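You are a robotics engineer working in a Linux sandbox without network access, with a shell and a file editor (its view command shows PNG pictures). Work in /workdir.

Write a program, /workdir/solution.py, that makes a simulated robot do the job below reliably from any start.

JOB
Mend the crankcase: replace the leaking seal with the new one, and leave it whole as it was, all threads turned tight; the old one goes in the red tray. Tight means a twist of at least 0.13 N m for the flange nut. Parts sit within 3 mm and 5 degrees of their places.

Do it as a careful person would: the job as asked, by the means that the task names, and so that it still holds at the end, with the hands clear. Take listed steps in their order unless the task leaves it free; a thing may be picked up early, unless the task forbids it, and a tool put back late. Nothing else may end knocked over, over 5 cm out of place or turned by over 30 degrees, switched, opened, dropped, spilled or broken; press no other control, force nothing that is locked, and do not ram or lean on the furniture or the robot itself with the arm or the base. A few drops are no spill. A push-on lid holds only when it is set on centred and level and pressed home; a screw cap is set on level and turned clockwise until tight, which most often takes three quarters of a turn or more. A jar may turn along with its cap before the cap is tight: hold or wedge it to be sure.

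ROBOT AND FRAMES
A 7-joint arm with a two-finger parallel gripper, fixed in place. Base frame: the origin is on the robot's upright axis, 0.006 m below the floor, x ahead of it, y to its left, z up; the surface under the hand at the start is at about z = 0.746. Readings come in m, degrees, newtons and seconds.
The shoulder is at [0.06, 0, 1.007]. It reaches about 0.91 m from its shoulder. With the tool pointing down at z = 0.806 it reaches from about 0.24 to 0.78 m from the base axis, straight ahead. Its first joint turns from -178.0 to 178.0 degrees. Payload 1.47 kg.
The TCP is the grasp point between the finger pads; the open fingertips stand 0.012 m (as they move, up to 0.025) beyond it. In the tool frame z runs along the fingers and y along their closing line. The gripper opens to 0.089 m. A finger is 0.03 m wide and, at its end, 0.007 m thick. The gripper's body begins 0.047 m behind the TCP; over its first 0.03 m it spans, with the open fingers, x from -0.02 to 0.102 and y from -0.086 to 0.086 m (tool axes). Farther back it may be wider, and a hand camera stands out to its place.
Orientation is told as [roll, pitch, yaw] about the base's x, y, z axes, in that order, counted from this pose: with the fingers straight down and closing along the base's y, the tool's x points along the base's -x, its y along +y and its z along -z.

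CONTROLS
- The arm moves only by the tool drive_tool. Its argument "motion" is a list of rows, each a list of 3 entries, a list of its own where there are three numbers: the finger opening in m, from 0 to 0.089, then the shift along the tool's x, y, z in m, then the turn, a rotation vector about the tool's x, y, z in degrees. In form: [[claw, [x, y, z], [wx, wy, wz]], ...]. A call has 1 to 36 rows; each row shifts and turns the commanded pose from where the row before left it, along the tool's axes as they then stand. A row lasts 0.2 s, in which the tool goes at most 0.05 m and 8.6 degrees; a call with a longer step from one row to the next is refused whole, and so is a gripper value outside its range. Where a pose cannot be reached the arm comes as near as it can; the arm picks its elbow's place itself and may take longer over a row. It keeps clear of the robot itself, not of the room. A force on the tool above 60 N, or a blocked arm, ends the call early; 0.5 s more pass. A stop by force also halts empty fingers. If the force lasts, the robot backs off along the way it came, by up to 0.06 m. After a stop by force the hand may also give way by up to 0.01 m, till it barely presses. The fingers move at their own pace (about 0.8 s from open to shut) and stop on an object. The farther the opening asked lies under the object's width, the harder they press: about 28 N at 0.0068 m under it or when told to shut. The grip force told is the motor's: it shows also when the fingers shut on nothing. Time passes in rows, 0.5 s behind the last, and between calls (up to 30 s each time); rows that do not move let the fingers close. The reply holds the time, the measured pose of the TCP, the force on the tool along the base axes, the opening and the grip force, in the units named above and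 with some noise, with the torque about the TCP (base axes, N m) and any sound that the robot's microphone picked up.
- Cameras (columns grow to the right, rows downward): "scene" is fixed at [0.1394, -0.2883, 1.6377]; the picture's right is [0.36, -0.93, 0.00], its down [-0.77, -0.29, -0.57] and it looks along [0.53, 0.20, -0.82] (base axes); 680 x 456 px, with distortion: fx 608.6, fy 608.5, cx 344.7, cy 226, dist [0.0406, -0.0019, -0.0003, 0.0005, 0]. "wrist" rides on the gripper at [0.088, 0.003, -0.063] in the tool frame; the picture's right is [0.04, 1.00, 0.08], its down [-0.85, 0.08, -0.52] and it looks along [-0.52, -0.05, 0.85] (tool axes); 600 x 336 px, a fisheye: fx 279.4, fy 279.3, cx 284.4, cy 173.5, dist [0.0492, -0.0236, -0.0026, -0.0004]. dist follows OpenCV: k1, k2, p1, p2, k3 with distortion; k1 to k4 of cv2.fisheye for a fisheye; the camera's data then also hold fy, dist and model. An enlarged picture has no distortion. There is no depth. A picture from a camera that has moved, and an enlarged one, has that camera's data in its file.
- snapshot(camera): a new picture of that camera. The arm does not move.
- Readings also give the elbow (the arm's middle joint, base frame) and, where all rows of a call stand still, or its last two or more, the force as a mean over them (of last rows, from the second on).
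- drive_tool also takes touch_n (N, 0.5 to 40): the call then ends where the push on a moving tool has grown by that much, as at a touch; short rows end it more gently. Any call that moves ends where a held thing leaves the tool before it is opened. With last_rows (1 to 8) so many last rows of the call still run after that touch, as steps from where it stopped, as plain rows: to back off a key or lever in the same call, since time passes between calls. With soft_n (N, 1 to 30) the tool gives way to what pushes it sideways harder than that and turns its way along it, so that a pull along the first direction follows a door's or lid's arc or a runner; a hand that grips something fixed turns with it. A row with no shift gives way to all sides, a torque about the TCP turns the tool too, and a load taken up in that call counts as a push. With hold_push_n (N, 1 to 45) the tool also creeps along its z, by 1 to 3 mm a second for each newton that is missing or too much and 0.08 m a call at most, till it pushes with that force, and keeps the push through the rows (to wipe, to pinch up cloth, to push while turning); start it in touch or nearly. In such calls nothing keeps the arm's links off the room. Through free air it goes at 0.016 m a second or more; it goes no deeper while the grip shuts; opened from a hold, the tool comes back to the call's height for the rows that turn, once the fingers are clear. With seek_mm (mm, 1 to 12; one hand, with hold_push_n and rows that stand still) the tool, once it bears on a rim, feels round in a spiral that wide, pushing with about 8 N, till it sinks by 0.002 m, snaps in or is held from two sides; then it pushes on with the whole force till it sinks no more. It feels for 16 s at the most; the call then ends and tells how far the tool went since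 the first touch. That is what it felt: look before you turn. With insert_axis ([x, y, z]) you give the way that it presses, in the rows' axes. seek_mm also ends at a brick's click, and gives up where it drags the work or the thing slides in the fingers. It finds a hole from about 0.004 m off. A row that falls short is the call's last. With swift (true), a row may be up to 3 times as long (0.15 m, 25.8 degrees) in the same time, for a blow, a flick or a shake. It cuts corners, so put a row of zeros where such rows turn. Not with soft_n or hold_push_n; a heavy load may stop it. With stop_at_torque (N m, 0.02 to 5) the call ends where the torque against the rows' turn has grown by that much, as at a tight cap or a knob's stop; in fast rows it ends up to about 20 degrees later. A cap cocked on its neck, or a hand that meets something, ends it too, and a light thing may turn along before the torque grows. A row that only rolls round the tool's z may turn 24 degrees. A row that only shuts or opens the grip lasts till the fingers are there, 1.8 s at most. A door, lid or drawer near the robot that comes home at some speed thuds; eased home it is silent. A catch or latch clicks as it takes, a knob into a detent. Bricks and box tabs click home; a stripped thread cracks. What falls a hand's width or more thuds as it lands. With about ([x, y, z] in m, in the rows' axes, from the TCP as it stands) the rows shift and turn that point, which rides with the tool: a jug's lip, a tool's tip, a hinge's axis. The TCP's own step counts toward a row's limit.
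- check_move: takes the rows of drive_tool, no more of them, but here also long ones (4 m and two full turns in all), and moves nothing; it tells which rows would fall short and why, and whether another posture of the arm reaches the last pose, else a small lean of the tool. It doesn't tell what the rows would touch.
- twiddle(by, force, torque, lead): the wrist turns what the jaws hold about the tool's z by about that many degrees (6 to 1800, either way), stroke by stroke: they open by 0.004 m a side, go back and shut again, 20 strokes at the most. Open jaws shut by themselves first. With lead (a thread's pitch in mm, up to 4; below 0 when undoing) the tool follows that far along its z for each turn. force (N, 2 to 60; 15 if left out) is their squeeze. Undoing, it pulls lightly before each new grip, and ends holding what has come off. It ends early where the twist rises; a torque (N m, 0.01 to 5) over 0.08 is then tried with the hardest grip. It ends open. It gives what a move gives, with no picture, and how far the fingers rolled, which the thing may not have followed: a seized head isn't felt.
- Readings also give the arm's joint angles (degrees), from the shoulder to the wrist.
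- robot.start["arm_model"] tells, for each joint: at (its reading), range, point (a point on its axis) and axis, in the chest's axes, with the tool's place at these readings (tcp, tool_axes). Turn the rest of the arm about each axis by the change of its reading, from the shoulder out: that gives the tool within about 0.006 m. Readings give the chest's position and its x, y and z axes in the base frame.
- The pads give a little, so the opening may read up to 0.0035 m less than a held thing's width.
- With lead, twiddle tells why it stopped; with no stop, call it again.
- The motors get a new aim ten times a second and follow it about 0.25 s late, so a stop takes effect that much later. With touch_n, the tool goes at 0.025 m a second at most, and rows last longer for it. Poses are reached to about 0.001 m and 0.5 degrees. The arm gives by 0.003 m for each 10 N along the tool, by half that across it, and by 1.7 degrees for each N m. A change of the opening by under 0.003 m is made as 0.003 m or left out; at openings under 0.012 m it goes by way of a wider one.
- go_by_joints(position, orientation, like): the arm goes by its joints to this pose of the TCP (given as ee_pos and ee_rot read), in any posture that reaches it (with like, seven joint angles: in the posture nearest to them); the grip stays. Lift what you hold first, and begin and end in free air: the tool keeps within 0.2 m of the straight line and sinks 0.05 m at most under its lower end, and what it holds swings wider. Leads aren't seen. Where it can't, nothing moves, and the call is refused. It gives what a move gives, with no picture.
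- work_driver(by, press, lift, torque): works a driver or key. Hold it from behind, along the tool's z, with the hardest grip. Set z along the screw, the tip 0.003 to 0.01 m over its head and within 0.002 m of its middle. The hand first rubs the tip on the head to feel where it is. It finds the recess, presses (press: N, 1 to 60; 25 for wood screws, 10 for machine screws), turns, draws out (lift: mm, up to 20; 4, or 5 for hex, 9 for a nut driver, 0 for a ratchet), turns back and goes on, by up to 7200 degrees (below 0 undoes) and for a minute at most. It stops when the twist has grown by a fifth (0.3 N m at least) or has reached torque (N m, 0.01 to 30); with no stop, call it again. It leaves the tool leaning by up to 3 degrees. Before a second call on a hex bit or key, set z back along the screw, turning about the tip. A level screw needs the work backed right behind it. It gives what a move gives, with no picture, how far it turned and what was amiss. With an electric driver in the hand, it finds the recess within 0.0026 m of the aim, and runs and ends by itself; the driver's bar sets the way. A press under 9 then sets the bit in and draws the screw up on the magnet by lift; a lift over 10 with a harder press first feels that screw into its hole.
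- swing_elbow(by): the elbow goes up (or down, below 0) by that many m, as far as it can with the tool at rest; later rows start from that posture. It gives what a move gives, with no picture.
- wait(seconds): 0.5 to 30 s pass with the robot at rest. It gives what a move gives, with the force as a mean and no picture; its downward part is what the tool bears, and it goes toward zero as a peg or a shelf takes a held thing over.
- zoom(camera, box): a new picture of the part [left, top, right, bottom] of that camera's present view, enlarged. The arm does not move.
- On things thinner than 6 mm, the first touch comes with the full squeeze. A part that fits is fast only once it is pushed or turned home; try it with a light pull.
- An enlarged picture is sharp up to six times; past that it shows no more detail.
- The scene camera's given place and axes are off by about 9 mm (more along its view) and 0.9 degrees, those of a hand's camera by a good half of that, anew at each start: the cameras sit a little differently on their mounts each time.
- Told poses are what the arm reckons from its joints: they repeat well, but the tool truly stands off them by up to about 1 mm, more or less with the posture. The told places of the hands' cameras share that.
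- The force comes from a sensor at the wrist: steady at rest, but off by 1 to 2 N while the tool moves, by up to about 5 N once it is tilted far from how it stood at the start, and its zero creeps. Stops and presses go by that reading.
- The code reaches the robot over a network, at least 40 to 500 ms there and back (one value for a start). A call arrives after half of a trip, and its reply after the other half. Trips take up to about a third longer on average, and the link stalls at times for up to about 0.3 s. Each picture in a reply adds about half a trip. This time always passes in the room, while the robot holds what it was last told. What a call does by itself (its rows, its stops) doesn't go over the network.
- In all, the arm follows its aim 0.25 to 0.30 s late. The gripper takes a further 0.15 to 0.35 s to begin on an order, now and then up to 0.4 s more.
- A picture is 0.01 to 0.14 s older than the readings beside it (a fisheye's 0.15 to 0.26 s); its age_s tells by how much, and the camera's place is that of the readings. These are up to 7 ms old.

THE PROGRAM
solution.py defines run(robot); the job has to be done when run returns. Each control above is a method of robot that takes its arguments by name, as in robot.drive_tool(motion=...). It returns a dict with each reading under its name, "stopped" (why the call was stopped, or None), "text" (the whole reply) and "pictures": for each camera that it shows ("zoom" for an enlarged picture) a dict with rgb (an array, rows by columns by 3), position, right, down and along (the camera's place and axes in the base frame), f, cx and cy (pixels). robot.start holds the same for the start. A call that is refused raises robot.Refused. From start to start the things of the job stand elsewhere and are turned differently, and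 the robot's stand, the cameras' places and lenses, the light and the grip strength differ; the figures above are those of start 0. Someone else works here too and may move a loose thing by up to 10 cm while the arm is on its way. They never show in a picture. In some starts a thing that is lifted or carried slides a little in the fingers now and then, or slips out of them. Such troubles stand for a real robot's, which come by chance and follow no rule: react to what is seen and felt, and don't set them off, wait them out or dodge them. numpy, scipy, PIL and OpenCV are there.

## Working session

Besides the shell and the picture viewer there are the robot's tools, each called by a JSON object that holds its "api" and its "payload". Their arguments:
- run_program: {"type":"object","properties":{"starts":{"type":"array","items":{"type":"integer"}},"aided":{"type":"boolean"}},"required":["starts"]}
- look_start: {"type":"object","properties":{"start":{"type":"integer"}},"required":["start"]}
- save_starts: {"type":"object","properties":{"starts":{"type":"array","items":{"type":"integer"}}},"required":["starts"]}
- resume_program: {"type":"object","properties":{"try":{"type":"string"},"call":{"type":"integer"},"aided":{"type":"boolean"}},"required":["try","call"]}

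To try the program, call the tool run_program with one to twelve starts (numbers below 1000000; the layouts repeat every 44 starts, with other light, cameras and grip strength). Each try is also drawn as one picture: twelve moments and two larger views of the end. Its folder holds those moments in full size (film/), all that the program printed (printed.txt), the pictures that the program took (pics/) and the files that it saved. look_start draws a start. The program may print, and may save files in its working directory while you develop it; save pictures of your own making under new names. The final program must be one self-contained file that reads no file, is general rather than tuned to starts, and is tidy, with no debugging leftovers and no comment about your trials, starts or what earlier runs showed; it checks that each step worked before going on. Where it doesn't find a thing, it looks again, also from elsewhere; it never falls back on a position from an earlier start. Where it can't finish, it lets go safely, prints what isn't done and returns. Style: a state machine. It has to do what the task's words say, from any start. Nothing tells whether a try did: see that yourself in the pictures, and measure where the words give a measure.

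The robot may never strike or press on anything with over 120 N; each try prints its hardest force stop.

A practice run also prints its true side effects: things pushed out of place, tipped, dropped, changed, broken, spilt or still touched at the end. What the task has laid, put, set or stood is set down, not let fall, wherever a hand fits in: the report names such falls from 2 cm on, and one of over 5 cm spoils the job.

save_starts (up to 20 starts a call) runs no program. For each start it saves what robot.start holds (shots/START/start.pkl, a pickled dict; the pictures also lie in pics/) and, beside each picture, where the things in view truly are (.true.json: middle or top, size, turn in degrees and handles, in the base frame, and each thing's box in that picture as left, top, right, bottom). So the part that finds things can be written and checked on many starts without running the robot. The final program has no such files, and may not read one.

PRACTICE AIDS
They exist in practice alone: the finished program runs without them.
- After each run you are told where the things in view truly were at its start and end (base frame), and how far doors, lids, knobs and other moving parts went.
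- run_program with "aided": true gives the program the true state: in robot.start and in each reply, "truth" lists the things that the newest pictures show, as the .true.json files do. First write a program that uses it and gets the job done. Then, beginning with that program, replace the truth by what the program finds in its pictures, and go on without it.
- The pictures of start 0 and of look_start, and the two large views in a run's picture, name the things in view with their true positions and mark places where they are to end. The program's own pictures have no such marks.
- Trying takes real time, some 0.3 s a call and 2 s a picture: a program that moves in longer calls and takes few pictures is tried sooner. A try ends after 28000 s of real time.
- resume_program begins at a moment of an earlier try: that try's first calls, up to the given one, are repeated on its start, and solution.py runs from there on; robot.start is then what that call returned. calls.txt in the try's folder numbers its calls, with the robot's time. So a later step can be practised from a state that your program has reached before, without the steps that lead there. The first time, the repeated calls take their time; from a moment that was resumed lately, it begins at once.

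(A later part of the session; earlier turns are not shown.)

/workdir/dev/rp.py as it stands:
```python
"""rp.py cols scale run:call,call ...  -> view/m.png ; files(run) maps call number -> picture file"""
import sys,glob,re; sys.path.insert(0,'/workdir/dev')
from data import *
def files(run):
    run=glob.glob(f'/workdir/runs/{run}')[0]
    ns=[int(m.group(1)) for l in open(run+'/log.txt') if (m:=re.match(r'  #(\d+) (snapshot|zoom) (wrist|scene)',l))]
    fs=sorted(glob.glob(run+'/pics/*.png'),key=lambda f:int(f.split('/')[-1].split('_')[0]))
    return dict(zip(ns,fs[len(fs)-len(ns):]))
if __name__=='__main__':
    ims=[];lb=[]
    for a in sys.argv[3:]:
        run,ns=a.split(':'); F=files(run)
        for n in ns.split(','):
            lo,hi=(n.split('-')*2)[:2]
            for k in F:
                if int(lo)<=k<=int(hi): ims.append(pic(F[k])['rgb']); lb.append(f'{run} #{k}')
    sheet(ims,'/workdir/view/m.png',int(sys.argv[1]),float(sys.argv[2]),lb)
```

```bash
cd /workdir && cat src/00_head.py src/10_geometry.py src/20_sizes.py src/35_models.py src/60_bench.py src/65_match.py
```

```text
"""Replace the crankcase's leaking seal and build the crankcase up again."""
from dataclasses import dataclass
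from enum import Enum, auto
from functools import lru_cache

import cv2
import numpy as np
from scipy import ndimage
from scipy.optimize import least_squares
from scipy.spatial.transform import Rotation

# ---------------------------------------------------------------- geometry

MM = 0.001
UP = np.array([0.0, 0.0, 1.0])
FINGERS_DOWN = np.diag([-1.0, 1.0, -1.0])


def wrap(angle, period=360.0):
    return (angle + period / 2) % period - period / 2


def heading(angle):
    return np.array([np.cos(np.radians(angle)), np.sin(np.radians(angle)), 0.0])


def bearing(vector):
    return float(np.degrees(np.arctan2(vector[1], vector[0])))


def flat_distance(a, b):
    return float(np.hypot(a[0] - b[0], a[1] - b[1]))


def box_distance(points, low, high):
    return np.maximum(low - points[..., :2], points[..., :2] - high).max(-1)


def at_height(point, z):
    return np.array([point[0], point[1], z])


def turn(vector):
    """Rotation matrix of a rotation vector in degrees."""
    return Rotation.from_rotvec(vector, degrees=True).as_matrix()


def turn_vector(matrix):
    return Rotation.from_matrix(matrix).as_rotvec(degrees=True)


def hand_axes(side, lean=0.0):
    """Tool axes with the camera toward the bearing `side` and the fingers leaning that way."""
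    return turn(heading(side - 90) * lean) @ turn(UP * (side + 180)) @ FINGERS_DOWN


class Pose:
    """A place `p` and axes `R`."""

    def __init__(self, p, R=None):
        self.p = np.array(p, float)
        self.R = np.eye(3) if R is None else R

    def __matmul__(self, other):
        return Pose(self.p + self.R @ other.p, self.R @ other.R)

    def inverse(self):
        return Pose(-self.R.T @ self.p, self.R.T)

    def outer(self, points):
        return np.asarray(points) @ self.R.T + self.p

    def inner(self, points):
        return (np.asarray(points) - self.p) @ self.R

    def shifted(self, shift):
        return Pose(self.p + shift, self.R)

    def at(self, z):
        return Pose(at_height(self.p, z), self.R)

    def nudged(self, step, axes=np.eye(3)):
        """Shifted by step[:3] (mm) and turned on the spot by step[3:] (degrees), in `axes`."""
        return Pose(self.p + axes @ step[:3] * MM, turn(axes @ step[3:]) @ self.R)

    @property
    def yaw(self):
        return bearing(self.R[:, 0])

    @property
    def tilt(self):
        return float(np.degrees(np.arccos(np.clip(self.R[2, 2], -1, 1))))


def upright(point, yaw=0.0):
    return Pose(point, turn(UP * yaw))


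# ---------------------------------------------------------------- the hand's shape and reach

WIDEST = 0.089
SHOULDER_OUT, SHOULDER_HEIGHT, ARM_LENGTH = 0.06, 1.007, 0.635
HAND_LENGTH, WRIST_OFFSET, WRIST_RANGE = 0.2467, 0.076, 160


def tip_reach(width):
    """How far the fingertips stand beyond the TCP at this opening."""
    return float(np.interp(width / MM, [0, 12, 20, 35, 50, 70, 89],
                           [23.4, 24.2, 24.4, 23.7, 21.9, 17.7, 11.5])) * MM


def finger_boxes(width):
    """Boxes in the tool frame round both fingers and their links."""
    tip, half = tip_reach(width), width / 2
    for side in (-1, 1):
        for depth, thickness, front, back in ((16, 8, -0.5, 42), (11, 16, 7, 42), (17, 50, 36, 90)):
            near, far = sorted([side * (half + 0.3 * MM), side * (half + thickness * MM)])
            yield (np.array([-depth * MM, near, tip - back * MM]),
                   np.array([depth * MM, far, tip - front * MM]))


def hand_points(width):
    """Points in the tool frame on the fingers, links, palm and camera, and on its line of sight."""
    tip, half = tip_reach(width) / MM, width / MM / 2
    knuckle = 60 + 0.6 * half
    sections = [(15, half, tip), (15, half + 7, tip), (10, half + 13, tip - 10), (12, half + 17, tip - 36),
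                (16, (half + 17 + knuckle) / 2, -30), (16, knuckle, -48), (22, 30, -47), (22, 10, -47),
                (35, 50, -100), (75, 25, -130), (45, 45, -220)]
    points = [(x, side * y, z) for depth, y, z in sections for side in (-1, 1) for x in np.linspace(-depth, depth, 5)]
    points += [(x, y, z) for x, z in ((70, -55), (88, -47), (104, -47), (112, -80)) for y in (-20, 0, 24)]
    points += [(88 * part, 0, tip - (63 + tip) * part) for part in (0.3, 0.5, 0.7)]
    return np.array(points) * MM


def wrist_angles(tool):
    """The tool's lean as a rotation vector, and the camera's bearing within half a turn of outward."""
    axis = np.cross(-UP, tool.R[:, 2])
    lean = axis / (np.linalg.norm(axis) + 1e-12) * np.degrees(np.arctan2(np.linalg.norm(axis), -tool.R[2, 2]))
    outward = bearing(tool.p)
    return lean, outward + wrap(bearing(turn(-lean) @ tool.R[:, 0]) - outward)


def blend(start, goal, fraction):
    """A tool pose on the straight way; the wrist turns the way round that keeps it off its stop."""
    (lean, side), (last_lean, last_side) = wrist_angles(start), wrist_angles(goal)
    return Pose(start.p + fraction * (goal.p - start.p),
                turn(lean + fraction * (last_lean - lean)) @ hand_axes(side + fraction * (last_side - side)))


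def way(start, goal, step, eased=True):
    """Tool poses from start to goal, one for each row of a move."""
    (lean, side), (last_lean, last_side) = wrist_angles(start), wrist_angles(goal)
    angle = np.linalg.norm(last_lean - lean) + abs(last_side - side)
    count = max(np.linalg.norm(goal.p - start.p) / step, angle / 8) * (1.5 if eased else 1)
    fractions = np.linspace(0, 1, int(count) + 2)[1:]
    return [blend(start, goal, f * f * (3 - 2 * f) if eased else f) for f in fractions]


def in_reach(tool):
    wrist = tool.p - HAND_LENGTH * tool.R[:, 2]
    span = wrist - heading(bearing(wrist)) * SHOULDER_OUT - UP * SHOULDER_HEIGHT
    along = span @ tool.R[:, 2]
    length = np.hypot(np.sqrt(span @ span - along ** 2) - WRIST_OFFSET, along)
    return 0.17 < length < ARM_LENGTH and abs(wrist_angles(tool)[1] - bearing(tool.p)) < WRIST_RANGE


# ---------------------------------------------------------------- the parts, at their nominal size

STUD_CIRCLE = 88.5 * MM
STUD_BEARINGS = (0, 120, 240)
STUD = 3.8 * MM, 100.9 * MM          # radius, and height of the top over the table
SHAFT = 10.4 * MM, 135 * MM
THREAD_LEAD = 1.25 * MM
THREAD_LENGTH = 7.0 * MM
LABEL_HEIGHT, PUMP_TOP = 176.2 * MM, 177.2 * MM
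TRAY_FLOOR, TRAY_RIM, PLATE_TOP = 4 * MM, 21 * MM, 12 * MM
DOME = np.array([(25, 62), (68, 56), (75, 48)]) * MM      # radii and heights of the casting's top
PLATE = np.array([[-87, -102], [106, 131]]) * MM
LEAFLET_WIDTH, LEAFLET_DEPTH, LEAFLET_HEIGHT = 0.41, 0.145, 0.25
BRASS_MARKS = [heading(a) * STUD_CIRCLE + UP * 0.097 for a in STUD_BEARINGS] + [
    np.array([-0.031, 0, 0.163]), np.array([-0.083, 0, 0.03])]
# Bulks are upright cylinders (x, y, radius, top) that enclose a thing.
CASTING_BULK = np.array([(0, 0, 80, 68), (0, 0, 25, 78), (0, 0, 11, 135), (50, 87, 45, 66), (-83, 0, 12, 42)]
                        + [(*heading(a)[:2] * 88.5, r, top) for a in STUD_BEARINGS
                           for r, top in ((15, 73), (4, 101))]) * MM


@dataclass(eq=False)
class Kind:
    name: str
    outline: Outline
    bulk: np.ndarray
    seat: float                      # height of its underside over the table when fitted
    post: tuple                      # what it is slid over
    pinch: np.ndarray                # the point between the finger pads
    width: float                     # across the pinch
    bite: float                      # how far the fingertips go past the pinch
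    gap: float = 12 * MM             # how much wider the fingers open
    squeeze: float = 8 * MM          # how much narrower they shut
    period: float = 0.0              # the turn after which it looks the same; 0 if round
    sides: tuple = tuple(range(0, 360, 15))    # where the camera may point while it is gripped


def label_edges(z):
    return polygon([(6.8, 16.15, z), (-6.8, 16.15, z), (-6.8, -16.15, z), (6.8, -16.15, z)], 14)


def pump_outline():
    """The label, and the two feet that the camera sees from the side at which the pump is gripped."""
    curves = label_edges(103.2)
    for angle in (0, 240):
        foot = heading(angle)[:2] * STUD_CIRCLE / MM
        curves += [ring(4.4, 10.7, centre=foot, count=20),
                   ring(10.5, 10, centre=foot, arc=(angle - 90, angle + 90), count=16)]
    return Outline(curves, np.array([(0, 0, 27, 20, 70), (0, 0, 21, 70, 102)]) * MM)


def seal_kind(name, squeeze):
    outline = Outline([ring(19.25, 13.5, count=72), ring(14.3, 13.5), ring(13.25, 13.5)])
    return Kind(name, outline, np.array([(0, 0, 19.3, 13.5)]) * MM, 73.5 * MM, SHAFT,
                UP * 9.5 * MM, 38.7 * MM, 3.7 * MM, 13 * MM, squeeze)


LABEL = Outline(label_edges(0))
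LEAFLET = Outline([line((145 * up, 0, 250 * up), (145 * up, 410, 250 * up), 16) for up in (0, 0.46, 0.9, 1)]
                  + [line((0, y, 0), (145, y, 250), 10) for y in (0, 107, 205, 303, 410)])
NUT = Kind("nut", Outline(polygon([heading(a) * 7.25 + UP * 10.6 for a in range(0, 360, 60)], 8)
                          + [ring(4.08, 10.6), ring(8.0, 0, "side")]),
           np.array([(0, 0, 8.1, 10.6)]) * MM, 91.2 * MM, STUD, UP * 6.3 * MM, 12.7 * MM, 3 * MM,
           gap=9 * MM, period=60, sides=tuple(range(0, 360, 60)))
SPACER = Kind("spacer", Outline([ring(9.55, 7.3, count=60), ring(4.95, 7.6, count=36),
                                 ring(4.25, 6.8, count=36), ring(9.55, 0.4, "side")]),
              np.array([(0, 0, 9.5, 7.5)]) * MM, 83.7 * MM, STUD, UP * 3.8 * MM, 19 * MM, 2.2 * MM)
PUMP = Kind("pump", pump_outline(),
            np.array([(0, 0, 38, 104), (-32, 0, 16, 102)]
                     + [(*heading(a)[:2] * out, 14, top) for a in STUD_BEARINGS
                        for out, top in ((45, 45), (66, 28), (88.5, 11))]) * MM,
            73 * MM, SHAFT, np.array([-13, 0, 94]) * MM, 64 * MM, 5.5 * MM,
            gap=25 * MM, squeeze=13 * MM, period=360, sides=(-90,))
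SHIELD = Kind("splash shield", Outline([ring(27.05, 24, count=72), ring(11.05, 24), ring(27, 0, "side", count=72)]),
              np.array([(0, 0, 27.2, 24)]) * MM, 67.3 * MM, SHAFT, UP * 15 * MM, 54.5 * MM, 6 * MM, 16 * MM)
OLD_SEAL = seal_kind("leaking seal", 8 * MM)
NEW_SEAL = seal_kind("new seal", 2.5 * MM)


# ---------------------------------------------------------------- what is known of the bench

class Part:
    """One loose part: where it belongs, where it was last seen, and how it lies in the hand."""

    def __init__(self, kind, case, scale, stud=None):
        self.kind, self.scale, self.name = kind, scale, kind.name
        self.outline, self.bulk = kind.outline.scaled(scale), kind.bulk * scale
        self.width, self.pinch = kind.width * scale, kind.pinch * scale
        self.opening = min(WIDEST, self.width + kind.gap)
        self.height = self.bulk[:, 3].max()
        self.radius = (np.hypot(self.bulk[:, 0], self.bulk[:, 1]) + self.bulk[:, 2]).max()
        place = np.zeros(3) if stud is None else heading(stud) * STUD_CIRCLE
        self.seat = case @ upright((place + UP * kind.seat) * scale, stud or 0)
        self.side = self.seat.yaw + kind.sides[0]
        self.post_top = case.p[2] + kind.post[1] * scale
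        self.posts = [(case.outer((heading(angle) * out + UP * top) * scale), radius * scale + 0.2 * MM)
                      for angle, out, (radius, top) in [(0, 0, SHAFT)] + [(a, STUD_CIRCLE, STUD) for a in STUD_BEARINGS]]
        self.pose = self.seat
        self.hold = None
        self.fast = self.square = True

    def on_post(self, pose=None):
        pose = pose or self.pose
        return flat_distance(pose.p, self.seat.p) < 5 * MM and pose.p[2] < self.post_top + MM

    def outline_at(self, pose):
        """Its outline, with the shaft and the studs that hide some of it there."""
        if not self.on_post(pose):
            return self.outline
        posts = [(*pose.inner(tip)[:2], radius, 0, pose.inner(tip)[2]) for tip, radius in self.posts]
        return Outline([(self.outline.points, self.outline.tangents, self.outline.facing)],
                       [*self.outline.posts, *posts])

    def surface(self):
        """Points round its bulk, in its own frame."""
        return np.array([heading(angle) * radius + (x, y, z) for x, y, radius, top in self.bulk
                         for z in (0, top) for angle in range(0, 360, 30)])

    def grasp(self, side, lean=0.0, floor=-np.inf):
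        """The tool pose that pinches it with the camera toward `side`, the fingertips clear of `floor`."""
        axes = hand_axes(side, lean)
        pinch = self.pose.outer(self.pinch)
        aside = np.clip(-20 * MM * axes[2, 0], -8 * MM, 8 * MM)
        room = pinch[2] - floor - 1.2 * MM - (15 * MM - abs(aside)) * abs(axes[2, 0])
        bite = min(self.kind.bite, room / -axes[2, 2])
        return Pose(pinch - axes @ [aside, 0, tip_reach(self.width) - bite], axes)


class Bench:
    """The crankcase and what stands round it; tells where the hand and the parts have room."""

    def __init__(self, case, scale):
        self.case, self.scale, self.table = case, scale, case.p[2]
        self.nuts, self.spacers = ([Part(kind, case, scale, stud) for stud in STUD_BEARINGS] for kind in (NUT, SPACER))
        self.pump, self.shield, self.old_seal, self.new_seal = (
            Part(kind, case, scale) for kind in (PUMP, SHIELD, OLD_SEAL, NEW_SEAL))
        self.new_seal.pose, self.new_seal.fast = None, False
        self.parts = [*self.nuts, *self.spacers, self.pump, self.shield, self.old_seal, self.new_seal]
        self.leaflet = self.tray = self.tray_size = None
        self.bare = np.ones(PLAN.shape[:2], bool)

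    def standing(self, without=None):
        return [part for part in self.parts if part.pose and not part.hold and part is not without]

    def in_tray(self, points, margin=0.0):
        return box_distance(self.tray.inner(points), -self.tray_size / 2, self.tray_size / 2) < -margin

    def ground(self, points):
        """The points let down on the table, the tray's floor, the crankcase's plate or its casting."""
        local = self.case.inner(points) / self.scale
        tops = np.maximum(PLATE_TOP * (box_distance(local, *PLATE) < 0),
                          np.interp(np.linalg.norm(local[..., :2], axis=-1), *DOME.T, right=0)) * self.scale
        if self.tray:
            tops = np.maximum(tops, TRAY_FLOOR * self.in_tray(points))
        return points + (self.table + tops - points[..., 2])[..., None] * UP

    def heights(self, points, margin, without=None):
        """How high the known things stand within `margin` of each point."""
        tops = PLATE_TOP * self.scale * (box_distance(self.case.inner(points), *PLATE * self.scale) < margin)
        if self.tray:
            outside = box_distance(self.tray.inner(points), -self.tray_size / 2, self.tray_size / 2)
            tops = np.maximum(tops, TRAY_RIM * (abs(outside + 2 * MM) < margin + 2 * MM))
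        if self.leaflet:
            local = self.leaflet.inner(points)
            slope = np.clip((local[..., 0] + 2 * margin) / LEAFLET_DEPTH, 0, 1) * LEAFLET_HEIGHT
            near = box_distance(local, np.zeros(2), np.array([2 * LEAFLET_DEPTH, LEAFLET_WIDTH])) < 2 * margin
            tops = np.maximum(tops, slope * near)
        tops = tops + self.table
        bulks = [(self.case, CASTING_BULK * self.scale)] + [(part.pose, part.bulk) for part in self.standing(without)]
        for pose, bulk in bulks:
            for x, y, radius, top in bulk:
                ends = pose.outer([[x, y, 0], [x, y, top]])
                tilted = np.sin(np.radians(pose.tilt))
                near = np.linalg.norm((points - ends.mean(0))[..., :2], axis=-1) < radius + margin + tilted * top / 2
                tops = np.maximum(tops, near * (ends[:, 2].max() + tilted * radius))
        return tops

    def clearance(self, points, margin, without=None):
        return float((points[..., 2] - self.heights(points, margin, without)).min())

    def roomiest(self, choices, part):
        """Of (cost, tool pose) pairs, the pose in reach that is cheapest and leaves the hand most room."""
        hand, rated = hand_points(part.opening), []
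        for cost, tool in choices:
            if in_reach(tool) and in_reach(tool.at(self.table + 0.19)):
                points = tool.outer(hand)
                low = points[(points[:, 2] < self.table + 0.03)]
                cost += abs(wrist_angles(tool)[1] - bearing(tool.p)) / 180
                cost += 3 * (~self.bare[plan_cell(low)]).sum() / (len(low) + 1)
                for margin, penalty in ((0.5 * MM, 50), (3 * MM, 6), (7 * MM, 2), (15 * MM, 1)):
                    overlap = -self.clearance(points, margin, part)
                    cost += penalty * (1 + overlap / 0.02) * (overlap > 0)
                rated.append((cost, tool))
        if not rated:
            raise Trouble(f"the {part.name} or its place is out of reach")
        return min(rated, key=lambda pair: pair[0])[1]

    def grasp(self, part):
        if part.on_post():
            period = part.kind.period
            turned = wrap(part.pose.yaw + part.kind.sides[0] - part.side, period) if period else 0
            return part.grasp(part.side + turned)
        floor = part.pose.outer(part.surface())[:, 2].min()
        return self.roomiest([(4 * (lean != 0) + abs(lean) / 30, part.grasp(part.pose.yaw + side, lean, floor))
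                              for side in part.kind.sides for lean in (0, 12, 24, 36, -15)], part)

    def free_spot(self, part):
        """A spot of bare table in easy reach, with room round it for the part and the hand."""
        near = heading(bearing(self.case.p)) * 0.47
        room = ndimage.distance_transform_edt(self.bare) * CELL + 0.01
        room = np.minimum(room, box_distance(self.case.inner(PLAN), *PLATE * self.scale) - 0.01)
        for other in self.standing(part):
            place = self.free_spot(other) if other is self.pump and other.on_post() else other.pose.p
            extra = 0.02 * (PUMP in (other.kind, part.kind))
            room = np.minimum(room, np.linalg.norm((PLAN - place)[..., :2], axis=-1) - other.radius - extra)
        if self.tray:
            room = np.minimum(room, box_distance(self.tray.inner(PLAN), -self.tray_size / 2, self.tray_size / 2))
        out = np.linalg.norm(PLAN, axis=-1)
        cost = np.linalg.norm((PLAN - near)[..., :2], axis=-1) + 20 * np.maximum(0, part.radius + 0.045 - room)
        cost += 10 * np.maximum(0, abs(out - 0.53) - 0.14) + 10 * np.maximum(0, 0.3 + part.radius - PLAN @ self.case.R[:, 0])
        cell = np.unravel_index(cost.argmin(), cost.shape)
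        if room[cell] < part.radius + 0.015:
            raise Trouble(f"there is no room on the bench for the {part.name}")
        return at_height(PLAN[cell], self.table)


# ---------------------------------------------------------------- recognising a part from close by

GOOD_FIT = 0.55


def turned(pose, angles):
    return [pose @ upright(STILL, angle) for angle in angles]


def match(view, part, guess, reach):
    """The part's pose within `reach` of the guess and as high as the guess, or None if it is not there."""
    outline, period = part.outline_at(guess), part.kind.period
    angles = {0: [0], 60: range(-30, 30, 10), 360: range(-6, 7)}[period]
    step = max(0.5 * MM, reach / 25)
    return best((refine(view, outline, pose, [3, 3, 0, 0, 0, 10 * bool(period)])
                 for pose in search(view, outline, turned(guess, angles), grid(reach, step), step)), GOOD_FIT)


def match_on_post(view, part):
    """The part's pose anywhere along its post, or None."""
    period = part.kind.period
    rises = np.arange(-MM, part.post_top - part.seat.p[2], 0.5 * MM)
    shifts = (rises[:, None, None] * UP + grid(0.5 * MM, 0.5 * MM)).reshape(-1, 3)
    guesses = turned(part.seat, range(0, 60, 10) if period == 60 else [0])
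    return best((refine(view, part.outline_at(pose), pose, [1, 1, 0, 0, 0, 10 * bool(period)])
                 for pose in search(view, part.outline, guesses, shifts, 0.5 * MM)), GOOD_FIT)


def match_anywhere(view, part, places, step):
    """Scores and poses of what looks most like the part, standing at any of the places."""
    period = part.kind.period
    guesses = turned(upright(places[0]), {0: [0], 60: range(0, 60, 20), 360: range(0, 360, 4)}[period])
    return [refine(view, part.outline, pose, [3, 3, 0, 0, 0, 10 * bool(period)], reaches=(5, 3, 2))
            for pose in search(view, part.outline, guesses, places - places[0], step, 12)]


def match_held(view, part):
    """How the part lies in the fingers, or None if it is not seen there.

    One view does not tell the distance well, so a slide is taken to have gone along the fingers.
    """
    axes, guess = view.tool.R, view.tool @ part.hold
    pinch, guesses = Pose(guess.outer(part.pinch), axes), []
    for reach in (1, 10):
        swings = np.linspace(-2.5 * reach, 2.5 * reach, 2 * reach + 1) * min(1, 0.04 / part.height)
        swung = [pinch @ Pose(STILL, turn([0, swing, 0])) @ pinch.inverse() @ guess for swing in swings]
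        guesses += search(view, part.outline, swung, grid(reach * MM, 0.8 * MM, [axes[:, 2], axes[:, 0]]), 0.8 * MM)
    slack = [2, 0.3, 2, 0.3, 5, 0.5 * bool(part.kind.period)]
    pose = best((refine(view, part.outline, pose, slack, axes) for pose in guesses), GOOD_FIT)
    if not pose:
        return None
    ray = pose.outer(part.pinch) - view.pose.p
    return view.tool.inverse() @ pose.shifted(-ray * pinch.inner(pose.outer(part.pinch))[0] / (ray @ axes[:, 0]))


def match_label(view, guess, reach, angles=(0,)):
    """The pose of the pump's label near a rough guess, or None."""
    ray = guess.p - view.pose.p
    ray /= np.linalg.norm(ray)
    shifts = grid(reach, 1.3 * MM)
    guesses = [pose for depth in (-24, -12, 0, 12, 24)
               for pose in search(view, LABEL, turned(guess.shifted(ray * depth * MM), angles), shifts, 1.3 * MM)]
    return best((refine(view, LABEL, pose, [5, 5, 10, 0, 0, 5], reaches=(12, 8, 5, 3)) for pose in guesses), 0.85)
```

```bash
cd /workdir && cat src/30_view.py src/40_spot.py
```

```text
# ---------------------------------------------------------------- pictures

def sample(image, pixels):
    """Bilinear values of `image` at an array of pixels, zero outside."""
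    flat = np.clip(pixels.reshape(-1, 2), -9, 9999).astype(np.float32)
    padded = np.resize(flat, (-(-len(flat) // 512), 512, 2))
    values = cv2.remap(image, padded, None, cv2.INTER_LINEAR)
    return values.reshape(-1, *image.shape[2:])[:len(flat)].reshape(pixels.shape[:-1] + image.shape[2:])


def told_pose(picture):
    axes = np.column_stack([picture["right"], picture["down"], picture["along"]])
    return Pose(picture["position"], Rotation.from_matrix(axes).as_matrix())


class View:
    """A picture, the pose of its camera and, for the hand's camera, the hand that is in the way."""

    def __init__(self, picture, pose=None, tool=None, width=None):
        self.picture = picture
        self.rgb = picture["rgb"]
        self.pose = pose or told_pose(picture)
        self.tool, self.width = tool, width

    def project(self, points):
        lens = self.picture
        x, y, z = np.moveaxis(self.pose.inner(points), -1, 0)
        if lens.get("model") == "fisheye":
            radius = np.hypot(x, y) + 1e-9
            angle = np.minimum(np.arctan2(radius, z), 1.5)
            gain = angle * np.polyval([*lens["dist"][::-1], 1], angle ** 2) / radius
        else:
            gain = 1 / np.maximum(z, 1e-3)
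            if lens.get("dist") is not None:
                square = np.minimum((x * x + y * y) * gain ** 2, 1.0)
                gain = gain * (1 + lens["dist"][0] * square + lens["dist"][1] * square ** 2)
        return np.stack([lens["cx"] + lens["f"] * gain * x,
                         lens["cy"] + lens.get("fy", lens["f"]) * gain * y], -1)

    def pixels_per_mm(self, point):
        beside = np.asarray(point) + self.pose.R[:, 0] * MM
        return float(np.linalg.norm(self.project(beside) - self.project(point)))

    def shows(self, points, margin=3):
        """Which points lie in the picture and are not behind a finger."""
        pixels = self.project(points)
        height, width = self.rgb.shape[:2]
        rays = self.pose.inner(points)
        shown = ((pixels > margin) & (pixels < [width - 1 - margin, height - 1 - margin])).all(-1)
        shown &= rays[..., 2] > 0.52 * np.linalg.norm(rays, axis=-1)
        if self.tool is not None:
            eye = self.tool.inner(self.pose.p)
            rays = self.tool.inner(points) - eye + 1e-9
            for low, high in finger_boxes(self.width):
                a, b = (low - eye) / rays, (high - eye) / rays
                enter, leave = np.minimum(a, b).max(-1), np.maximum(a, b).min(-1)
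                shown &= (enter > leave) | (enter > 1)
        return shown

    def channels(self, blur):
        """Log brightness, yellow against blue, and green against purple."""
        smooth = cv2.GaussianBlur(self.rgb.astype(np.float32), (0, 0), blur)
        r, g, b = np.moveaxis(np.log(smooth + 12), -1, 0)
        return np.stack([(r + g + b) / 3, r - b, g - (r + b) / 2], -1)

    @lru_cache(2)
    def gradients(self, blur):
        image = self.channels(blur)
        return tuple(cv2.Sobel(image, -1, *order, scale=1 / 8) for order in ((1, 0), (0, 1)))

    @lru_cache(2)
    def grain(self, blur):
        """The direction of edges as (cos, sin) of the doubled angle, of length 1 at a clear edge."""
        fine = max(1.0, 0.6 * blur)
        gx, gy = self.gradients(fine)
        xx, yy, xy = (cv2.GaussianBlur(v.sum(-1), (0, 0), blur) for v in (gx * gx, gy * gy, gx * gy))
        return np.stack([xx - yy, 2 * xy], -1) / (xx + yy + FAINT_EDGE ** 2 / (fine ** 2 + blur ** 2))[..., None]


# ---------------------------------------------------------------- outlines and their fitting

FAINT_EDGE = 0.03


class Outline:
    """Points on a part's edges, their tangents, and the way each must face the camera to be seen."""

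    def __init__(self, curves, posts=()):
        self.points, self.tangents, self.facing = (np.concatenate(part) for part in zip(*curves))
        self.posts = np.array(posts, float).reshape(-1, 5)

    def scaled(self, scale):
        return Outline([(self.points * scale, self.tangents, self.facing)], self.posts * scale)

    def exposed(self, eye):
        """Which points the part itself leaves free toward `eye`; posts are (x, y, radius, low, high)."""
        rays = eye - self.points
        free = (rays * self.facing).sum(-1) > 0.1 * np.linalg.norm(rays, axis=-1)
        for x, y, radius, low, high in self.posts:
            span = np.sort(np.clip((np.array([[low], [high]]) - self.points[:, 2]) / rays[:, 2], 0, 1), 0)
            offset = self.points[:, :2] - [x, y]
            nearest = np.clip(-(offset * rays[:, :2]).sum(-1) / (rays[:, :2] ** 2).sum(-1), *span)
            miss = np.linalg.norm(offset + nearest[:, None] * rays[:, :2], axis=-1)
            free &= (miss > radius) | (span[1] < 1e-3)
        return free


def ring(radius, z, rim="top", centre=(0, 0), arc=(0, 360), count=48):
    """A level circle, sizes in mm. A "top" rim shows from above, a "side" rim on its near half."""
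    angles = np.radians(np.linspace(*arc, count, endpoint=False))
    outward = np.column_stack([np.cos(angles), np.sin(angles), 0 * angles])
    facing = {"top": 0 * outward + UP, "bottom": 0 * outward - UP, "side": outward}[rim]
    return (outward * radius + [*centre, z]) * MM, np.cross(UP, outward), facing


def line(a, b, count=10, facing=UP):
    a, b = np.array(a, float), np.array(b, float)
    steps = np.linspace(0.12, 0.88, count)[:, None]
    return ((a + steps * (b - a)) * MM, np.tile((b - a) / np.linalg.norm(b - a), (count, 1)),
            np.tile(facing, (count, 1)))


def polygon(corners, count=10):
    return [line(a, b, count) for a, b in zip(corners, [*corners[1:], corners[0]])]


def image_normals(view, points, tangents):
    pixels = view.project(points)
    along = view.project(points + 1e-4 * tangents) - pixels
    along /= np.linalg.norm(along, axis=-1, keepdims=True) + 1e-12
    return pixels, np.stack([-along[..., 1], along[..., 0]], -1)


def agreement(view, outline, pose, blur, shifts=np.zeros((1, 3))):
    """How well the picture's edges run along the outline (-1 to 1), for each shift of the pose."""
    exposed = outline.exposed(pose.inner(view.pose.p))
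    points = pose.outer(outline.points[exposed]) + shifts[:, None]
    pixels, normals = image_normals(view, points, outline.tangents[exposed] @ pose.R.T)
    nx, ny = normals[..., 0], normals[..., 1]
    grain = sample(view.grain(blur), pixels)
    shown = view.shows(points)
    total = ((grain[..., 0] * (nx * nx - ny * ny) + grain[..., 1] * 2 * nx * ny) * shown).sum(-1)
    return total / np.maximum(shown.sum(-1), 0.6 * exposed.sum() + 1)


def grid(reach, step, axes=((1, 0, 0), (0, 1, 0))):
    count = int(np.ceil(reach / step))
    steps = np.mgrid[-count:count + 1, -count:count + 1].reshape(2, -1).T * step
    return steps[np.hypot(*steps.T) <= reach + step / 2] @ np.array(axes, float)


def search(view, outline, poses, shifts, step, count=3):
    """The best few of `poses` with `shifts` (a grid of that step), no two of them side by side."""
    blur = round(max(1.0, 0.6 * step / MM * view.pixels_per_mm(poses[0].p)), 1)
    sparse = Outline([(outline.points[::2], outline.tangents[::2], outline.facing[::2])], outline.posts)
    batches = np.array_split(shifts, 1 + len(shifts) // 500)
    scores = np.array([np.concatenate([agreement(view, sparse, pose, blur, batch) for batch in batches])
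                       for pose in poses])
    places = np.array([pose.p + shifts for pose in poses])
    found = []
    for _ in range(count):
        which, where = np.unravel_index(scores.argmax(), scores.shape)
        found.append(poses[which].shifted(shifts[where]))
        scores[np.linalg.norm(places - found[-1].p, axis=-1) < 2.5 * step] = -1
    return found


class Edges:
    """The picture's edges next to an outline at a pose, looked for within `reach` pixels."""

    def __init__(self, view, outline, pose, reach):
        points = pose.outer(outline.points)
        chosen = np.flatnonzero(outline.exposed(pose.inner(view.pose.p)) & view.shows(points, reach + 2))
        self.points, self.pixels, self.normals = np.zeros((0, 3)), np.zeros((0, 2)), np.zeros((0, 2))
        if not len(chosen):
            return
        pixels, normals = image_normals(view, points[chosen], outline.tangents[chosen] @ pose.R.T)
        offsets = np.arange(-reach - 0.25, reach + 0.3, 0.25)
        probes = pixels[:, None] + offsets[:, None] * normals[:, None]
        gx, gy = (sample(image, probes) for image in view.gradients(1.5))
        strength = np.linalg.norm(gx * normals[:, :1, None] + gy * normals[:, 1:, None], axis=-1)
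        strength = ndimage.gaussian_filter1d(strength, 2.0, axis=1, mode="nearest")
        inner = strength[:, 1:-1]
        peaks = inner * (inner >= strength[:, :-2]) * (inner > strength[:, 2:])
        chosen_peak = (np.sqrt(peaks) * np.exp(-0.5 * (offsets[1:-1] / reach) ** 2)).argmax(1)
        weight = np.minimum(1, peaks[np.arange(len(peaks)), chosen_peak] / FAINT_EDGE)
        self.points = outline.points[chosen]
        self.pixels = pixels + offsets[1:-1][chosen_peak, None] * normals
        self.normals = normals * weight[:, None]

    def misses(self, view, pose):
        return ((view.project(pose.outer(self.points)) - self.pixels) * self.normals).sum(-1)


def refine(view, outline, pose, slack, axes=np.eye(3), reaches=(8, 5, 3)):
    """Fit the pose to the edges; returns how well it then agrees with them, and the pose.

    `slack` tells how far each of the pose's six values may be off (mm, degrees).
    """
    slack = np.array(slack, float)
    start, values = pose, np.zeros(6)
    for reach in reaches:
        edges = Edges(view, outline, pose, reach)

        def misses(values):
            return np.concatenate([edges.misses(view, start.nudged(values * slack, axes)), values])

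        values = least_squares(misses, values, loss="soft_l1", f_scale=reach / 5, max_nfev=15).x
        pose = start.nudged(values * slack, axes)
    return agreement(view, outline, pose, 1.5)[0], pose


def best(rated, least=-np.inf):
    """The thing with the highest score among (score, thing) pairs, or None if none scores over `least`."""
    return max([(least, None), *rated], key=lambda pair: pair[0])[1]


# ---------------------------------------------------------------- spotting things from afar

CELL = 3 * MM
PLAN = np.stack(np.meshgrid(np.arange(-0.45, 1.0, CELL), np.arange(-0.95, 0.95, CELL), [0.0],
                            indexing="ij"), -1)[:, :, 0]


def plan_cell(point):
    cell = np.round((np.asarray(point) - PLAN[0, 0])[..., :2] / CELL).astype(int)
    return tuple(np.moveaxis(np.clip(cell, 0, np.array(PLAN.shape[:2]) - 1), -1, 0))


def from_above(view, z):
    """The picture's colour channels laid on the plan at height z, and which cells it shows."""
    points = PLAN + UP * z
    return sample(view.channels(0.8), view.project(points)), view.shows(points)


def local_mean(values, shown, size):
    blurred = [cv2.GaussianBlur(v.astype(np.float32), (0, 0), size / CELL) for v in (values * shown, shown)]
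    return blurred[0] / np.maximum(blurred[1], 1e-3)


def spot_crankcase(view, table):
    """Poses that put the crankcase's brass marks round a grey body, each with its score (up to 1)."""
    layers = {}
    for z in {mark[2] for mark in BRASS_MARKS}:
        colours, shown = from_above(view, table + z)
        yellow = colours[..., 1] + colours[..., 2]
        spots = local_mean(yellow, shown, 4 * MM) - local_mean(yellow, shown, 13 * MM)
        spots = 0.7 * ndimage.maximum_filter(spots * shown, 3) + 0.3 * ndimage.maximum_filter(spots * shown, 5)
        layers[z] = np.tanh(spots / 0.2)
    colours, shown = from_above(view, table + 0.06)
    yellow = colours[..., 1] + colours[..., 2]
    grey = np.tanh((local_mean(yellow, shown, 0.09) - local_mean(yellow, shown, 0.04)) / 0.06) * shown
    rated = []
    for yaw in range(-180, 180, 3):
        score = 2 * grey
        for mark in BRASS_MARKS:
            score += np.roll(layers[mark[2]], -np.round(turn(UP * yaw) @ mark / CELL).astype(int)[:2], (0, 1))
        cell = np.unravel_index(score.argmax(), score.shape)
        rated.append((score[cell] / (2 + len(BRASS_MARKS)), upright(at_height(PLAN[cell], table), yaw)))
    return rated


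def peaks(values, least, apart, count=3):
    """The plan's points with the highest values, each with its value."""
    tops = (values == ndimage.maximum_filter(values, int(apart / CELL))) & (values > least)
    return sorted(zip(values[tops], PLAN[tops]), key=lambda peak: -peak[0])[:count]


def spot_blue(view, table):
    """Places with a blue patch of a seal's size."""
    colours, shown = from_above(view, table + 0.01)
    blue = -colours[..., 1]
    patch = local_mean(blue, shown, 0.01) - local_mean(blue, shown, 0.04)
    return peaks(patch * shown, 0.25, 0.06)


def spot_trays(view, table):
    """Poses and sizes of the red patches that have a tray's shape, the reddest first."""
    colours, shown = from_above(view, table + 0.7 * TRAY_RIM)
    red = colours[..., 1] / 2 - colours[..., 2]
    inside, around = local_mean(red, shown, 0.015), local_mean(red, shown, 0.12)
    for _, point in peaks((inside - around) * shown, 0.25, 0.15):
        cell = plan_cell(point)
        patches, _ = ndimage.label(ndimage.binary_fill_holes(shown & (red > (inside[cell] + around[cell]) / 2)))
        cells = PLAN[patches == patches[cell]][:, :2]
        middle, sides, angle = cv2.minAreaRect(cells.astype(np.float32))
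        if 0.065 < min(sides) < 0.125 and 0.09 < max(sides) < 0.16:
            yield upright([*middle, table], angle), np.array(sides)


def spot_leaflet(view, case):
    """The pose of the leaflet's lower right corner, looked for round the crankcase, and its score."""
    guesses = [case @ upright([0.2, 0, 0], yaw) for yaw in range(-24, 25, 4)]
    pose = search(view, LEAFLET, guesses, grid(0.3, 8 * MM), 8 * MM)[0]
    return agreement(view, LEAFLET, pose, 3.0)[0], pose


def spot_bare_table(views, case):
    """The cells of the plan that some picture shows as plain, in one sheet with the crankcase's surroundings."""
    plain = np.zeros(PLAN.shape[:2], bool)
    for view in views:
        colours, shown = from_above(view, case.p[2])
        shown = ndimage.binary_erosion(shown, iterations=3)
        contrast = np.linalg.norm([ndimage.gaussian_gradient_magnitude(colours[..., i], 1) for i in range(3)], axis=0)
        smooth = shown & (ndimage.maximum_filter(contrast, 5) < max(0.035, 3.5 * np.median(contrast[shown])))
        sheets, _ = ndimage.label(smooth)
        beside = smooth & (abs(box_distance(case.inner(PLAN), *PLATE) - 0.03) < 0.015)
        plain |= (np.bincount(sheets[beside], minlength=sheets.max() + 1) > 200)[sheets]
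    return plain
```

```bash
cd /workdir && cat dev/lg.sh dev/live.py dev/wrap.py dev/ed.py dev/sum.py; ls runs | tail -30
```

```text
#!/bin/bash
# lg.sh run [from-call] [to-call] : compact log
awk -v a=${2:-0} -v b=${3:-99999} '/^  #/{n=substr($1,2)+0} n>=a&&n<=b' /workdir/runs/$1/log.txt | grep -v 'zoom wrist' | sed -E 's/stopped in row/row/; s/: the (force on the tool changed|torque)[^H]*//; s/ j \[[^]]*\]//; s/drive //; s/, /,/g; s/ real [0-9]+//; s/ \([0-9.]+s\)//; s/ +$//; s/  +/ /g' | cut -c1-190
"""offline access to dev runs: job(run,call) -> nearest earlier pickled state; vw(run,call) -> View"""
import sys; sys.path.insert(0,'/workdir/dev')
import off; from off import *
from rp import files
import pickle,zlib,io,re
class _U(pickle.Unpickler):
    def persistent_load(s,k): return None if k=='_RB' else eval(k,vars(off))
def job(run,call):
    st=pickle.load(open(f'/workdir/runs/{run}/states.pkl','rb')); k=max(n for n in st if n<=call)
    return _U(io.BytesIO(zlib.decompress(st[k]))).load()
def width_at(run,call):
    w=0.089
    for l in open(f'/workdir/runs/{run}/log.txt'):
        m=re.match(r'  #(\d+) t.* w (\S+) ',l)
        if m and int(m.group(1))<=call: w=float(m.group(2))/1e3
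    return w
def vw(run,call,j=None):
    j=j or job(run,call); j.arm.width=width_at(run,call); f=files(run)[call]
    return View(pic(f)) if 'scene' in f else j.eyes.from_hand(pic(f))
def looks(run,name,kinds=('match','held')):
    """(call, kind, score, line) of the logged looks at a part"""
    n=0
    for l in open(f'/workdir/runs/{run}/log.txt'):
        if m:=re.match(r'  #(\d+)',l): n=int(m.group(1))
        if (m:=re.match(r'    (match|held) (.*) score \[?([-\d.]+)',l)) and m.group(2)==name and m.group(1) in kinds: yield n,m.group(1),float(m.group(3)),l


# ================= dev wrapper (not part of the final program)
import pickle as _pk, zlib as _zl, io as _io, json as _js, base64 as _b64, time as _tm, traceback as _tb, os as _os
_LOG=open('log.txt','w')
def _log(*a): _LOG.write(' '.join(str(x) for x in a)+'\n'); _LOG.flush()
def _r(v,k=1): return np.round(np.asarray(v,float),k).tolist()
class _Robot:
    def __init__(s,r,n): s._r=r; s.start=r.start; s.Refused=r.Refused; s.n=n; s.truth=[]; s.clock=0
    def __getattr__(s,name):
        def call(**kw):
            s.n+=1
            try: rep=getattr(s._r,name)(**kw)
            except s.Refused as e: _log('  #%d'%s.n,name,'REFUSED',e); raise
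            if 'ee_pos' in rep:
                s.clock=rep['clock']
                _log('  #%d'%s.n,'t%.0f'%rep['clock'],name[:5],len(kw.get('motion',[])),{k[:5]:v for k,v in kw.items() if k not in('motion','position','orientation','like')} or '',_r(np.array(rep['ee_pos'])*1e3),rep['ee_rot'],'F',rep['contact_force'],'T',rep['ft_torque'][2],'w',round(rep['width']*1e3,1),rep['gripper_force'],'j',_r(rep['joint angles'][2::2],0),('STOP '+rep['stopped'][:110]) if rep['stopped'] else '',('HEARD '+str(rep['heard'])) if rep.get('heard') else '')
            else:
                s.truth=rep.get('truth') or []
                for p in rep['pictures'].values(): p['call']=s.n
                _log('  #%d'%s.n,name,kw.get('camera'))
            return rep
        return call
_NAMES={'nut':'flange nut','spacer':'steel spacer','pump':'three-legged pump'}
def _true(part,pose):
    ts=[t for t in _RB.truth if t['name']==_NAMES.get(part.name,part.name)]
    if not ts or pose is None: return ''
    t=min(ts,key=lambda t:flat_distance(t['centre'],pose.p))
    return 'true %s foot %s tilt %s yaw %s'%(_r(np.array(t['centre'][:2])*1e3,0),t['foot_top_z'][0],t['tilt'],t['yaw'])
_be=best; _last=[0]
def best(rated,*a):
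    rated=list(rated); _last[0]=sorted((round(float(r[0]),2) for r in rated),reverse=True)[:1]; return _be(rated,*a)
_ma=match_anywhere
def match_anywhere(view,part,*a):
    t=_tm.time(); r=sorted(_ma(view,part,*a),key=lambda r:-r[0])
    _log('    anywhere',part.name,[(round(float(s),2),_r(p.p*1e3,0)) for s,p in r[:3]],_true(part,r[0][1]),'(%.1fs)'%(_tm.time()-t)); return r
_mp=match_on_post
def match_on_post(view,part):
    p=_mp(view,part); _log('    on_post',part.name,_last[0],p and _r((p.p-part.seat.p)*1e3),_true(part,part.seat)); return p
_m=match
def match(view,part,guess,reach,*a,**k):
    t=_tm.time(); p=_m(view,part,guess,reach,*a,**k)
    _log('    match',part.name,'score',_last[0],'guess',_r(guess.p*1e3),'->',p and (_r(p.p*1e3),round(p.yaw,1),round(p.tilt)),_true(part,p or guess),'(%.1fs)'%(_tm.time()-t)); return p
_mh=match_held
def match_held(view,part):
    t=_tm.time(); hold=part.hold; p=_mh(view,part)
    _log('    held',part.name,'score',_last[0],'d',p and (_r((p.outer(part.outline.points)-hold.outer(part.outline.points)).mean(0)*1e3,2),_r(turn_vector(p.R@hold.R.T))),p and _r((view.tool@p).p*1e3),_true(part,view.tool@hold),'(%.1fs)'%(_tm.time()-t)); return p
_ls=least_squares
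def least_squares(f,x,**k):
    r=_ls(f,x,**k)
    if len(x)==10: _log('    BA',_r(r.x,2),'res',_r(np.linalg.norm(r.fun[:-10].reshape(-1,3),axis=1)*0.2,2),'sd',_r(np.sqrt(np.diag(np.linalg.pinv(r.jac.T@r.jac))),2))
    return r
_G=globals()
class _P(_pk.Pickler):
    def persistent_id(s,o):
        if isinstance(o,_Robot): return '_RB'
        if isinstance(o,State): return 'State.'+o.name
        if isinstance(o,Kind): return [k for k,v in _G.items() if v is o][0]
        if isinstance(o,type) and _G.get(o.__name__) is o and o.__name__ in ('Pose','Outline','Part','Bench','Arm','Eyes','Repair','View','Tray'): return o.__name__
class _U(_pk.Unpickler):
    def persistent_load(s,k): return eval(k,_G)
def _refresh(job):
    B=job.bench
    if not B: return
    N=Bench(B.case,B.scale)
    for o,n in zip(B.parts,N.parts):
        keep={k:v for k,v in vars(o).items() if k in('pose','hold','fast','seat','square')}
        vars(o).update({**vars(n),**keep})
    for k,v in vars(N).items(): vars(B).setdefault(k,v)
    vars(job).setdefault('visited',[])
def run(robot):
    global _RB
    _RB=_Robot(robot,_RESUME_CALL); _os.makedirs('st',exist_ok=True)
    job=_U(_io.BytesIO(_zl.decompress(_b64.b64decode(_RESUME)))).load() if _RESUME else Repair(_RB)
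    job.eyes.lens=dict(job.eyes.lens,rgb=np.zeros_like(job.eyes.lens['rgb']))
    t0=_tm.time(); states={}; nt=0
    try:
        _refresh(job); _PATCH(job)
        while job.state is not State.DONE:
            b=_io.BytesIO(); _P(b).dump(job); states.setdefault(_RB.n,_zl.compress(b.getvalue()))
            _log('STATE',job.state.name,job.part and job.part.name,job.goal and job.goal.name,'call',_RB.n,'t',_RB.clock,'real %.0f'%(_tm.time()-t0))
            if _UNTIL(job): break
            s=job.state; k=len(job.troubles); job.state=job.step()
            if len(job.troubles)>k:
                _log('TROUBLE',job.troubles[-1]); nt+=1
                if nt<4: print('trouble',_RB.n,s.name,job.troubles[-1][:80])
            if s is State.MEASURE and job.bench:
                d=job.eyes; _log('  mount',_r((d.mount.p-d.told_mount.p)*1e3,2),_r(turn_vector(d.mount.R@d.told_mount.R.T),2),'case',_r(job.bench.case.p*1e3),round(job.bench.case.yaw,2),'scale',round(job.bench.scale,4))
            if s is State.SURVEY:
                B=job.bench; _log('  survey',[(p and (_r(B.case.inner(p.p)*1e3,0),round(wrap(p.yaw-B.case.yaw)))) for p in (B.leaflet,B.tray,B.new_seal.pose)])
    except Exception:
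        _log(_tb.format_exc()); print(_tb.format_exc()[-300:])
    import resource; _log('MEM',resource.getrusage(0).ru_maxrss//1024)
    _pk.dump(states,open('states.pkl','wb'))
def sub(f,*pairs):
    p='/workdir/src/'+f; s=open(p).read()
    for a,b in zip(pairs[::2],pairs[1::2]):
        if isinstance(a,tuple):
            i=s.index(a[0]); j=s.index(a[1],i+1) if a[1] else len(s); s=s[:i]+b+s[j:]
        else:
            assert s.count(a)==1,(f,s.count(a),a); s=s.replace(a,b)
    open(p,'w').write(s)
"""sum.py 022 : one block per start: troubles, low scores, slides, tighten torques, calibration errors"""
import sys,glob,re
for run in sorted(glob.glob(f'/workdir/runs/{sys.argv[1]}*')):
    L=open(run+'/log.txt').read().split('\n'); n=0; out=[]; low={}; tq=[]; st=''; tab=''; states=0
    for l in L:
        if m:=re.match(r'  #(\d+)',l): n=int(m.group(1))
        if l.startswith('STATE'):
            st=l.split(' call')[0][6:]; states+=1
            if st.startswith('SCREW'): tq.append(0)
            if st.startswith('SEARCH'): out.append(f'#{n} {st}')
        if st.startswith('SCREW') and (m:=re.search(r' T (\S+) ',l)): tq[-1]=max(tq[-1],float(m.group(1)))
        if l.startswith('TROUBLE'): out.append(f'#{n} [{st}] {l[8:110]}')
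        if 'Traceback' in l: out.append('TRACEBACK')
        if (m:=re.search(r'HEARD (.*)',l)) and m.group(1).strip() not in('pop','snap'): out.append(f'#{n} heard {m.group(1)}')
        if m:=re.match(r'    (match|held) (.*) score \[(.*?)\]',l):
            s=float(m.group(3)); k=m.group(1)[0]+':'+m.group(2).split()[-1]
            if s<low.get(k,(0.68,))[0]: low[k]=(s,n)
            if m.group(1)=='held' and (d:=re.search(r'd \((\[.*?\]), (\[.*?\])',l)) and max(map(abs,eval(d.group(1))))>(2 if st=='PARK nut PARK' else 0.8): out.append(f'#{n} slid {st} {d.group(1)} {d.group(2)}')
        if l.startswith('  mount'): mount=l
    sn=''.join(w[0] for w in re.findall(r'HEARD (pop|snap)','\n'.join(L)))
    print(run.split('/')[-1],f'calls {n} states {states} end [{st}] T {tq} {sn} low',' '.join(f'{k}={s}@{c}' for k,(s,c) in low.items()))
    for o in out[:int(sys.argv[2]) if len(sys.argv)>2 else 8]: print('     ',o)
019_start0
019_start1
019_start20
019_start8
020_start1
021_start1
022_start20
022_start44
022_start46
022_start47
022_start48
022_start49
022_start50
022_start51
022_start52
022_start53
022_start54
022_start55
023_start20
023_start44
023_start46
023_start47
023_start48
023_start50
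023_start51
023_start52
023_start53
023_start55
023_start56
023_start57
```

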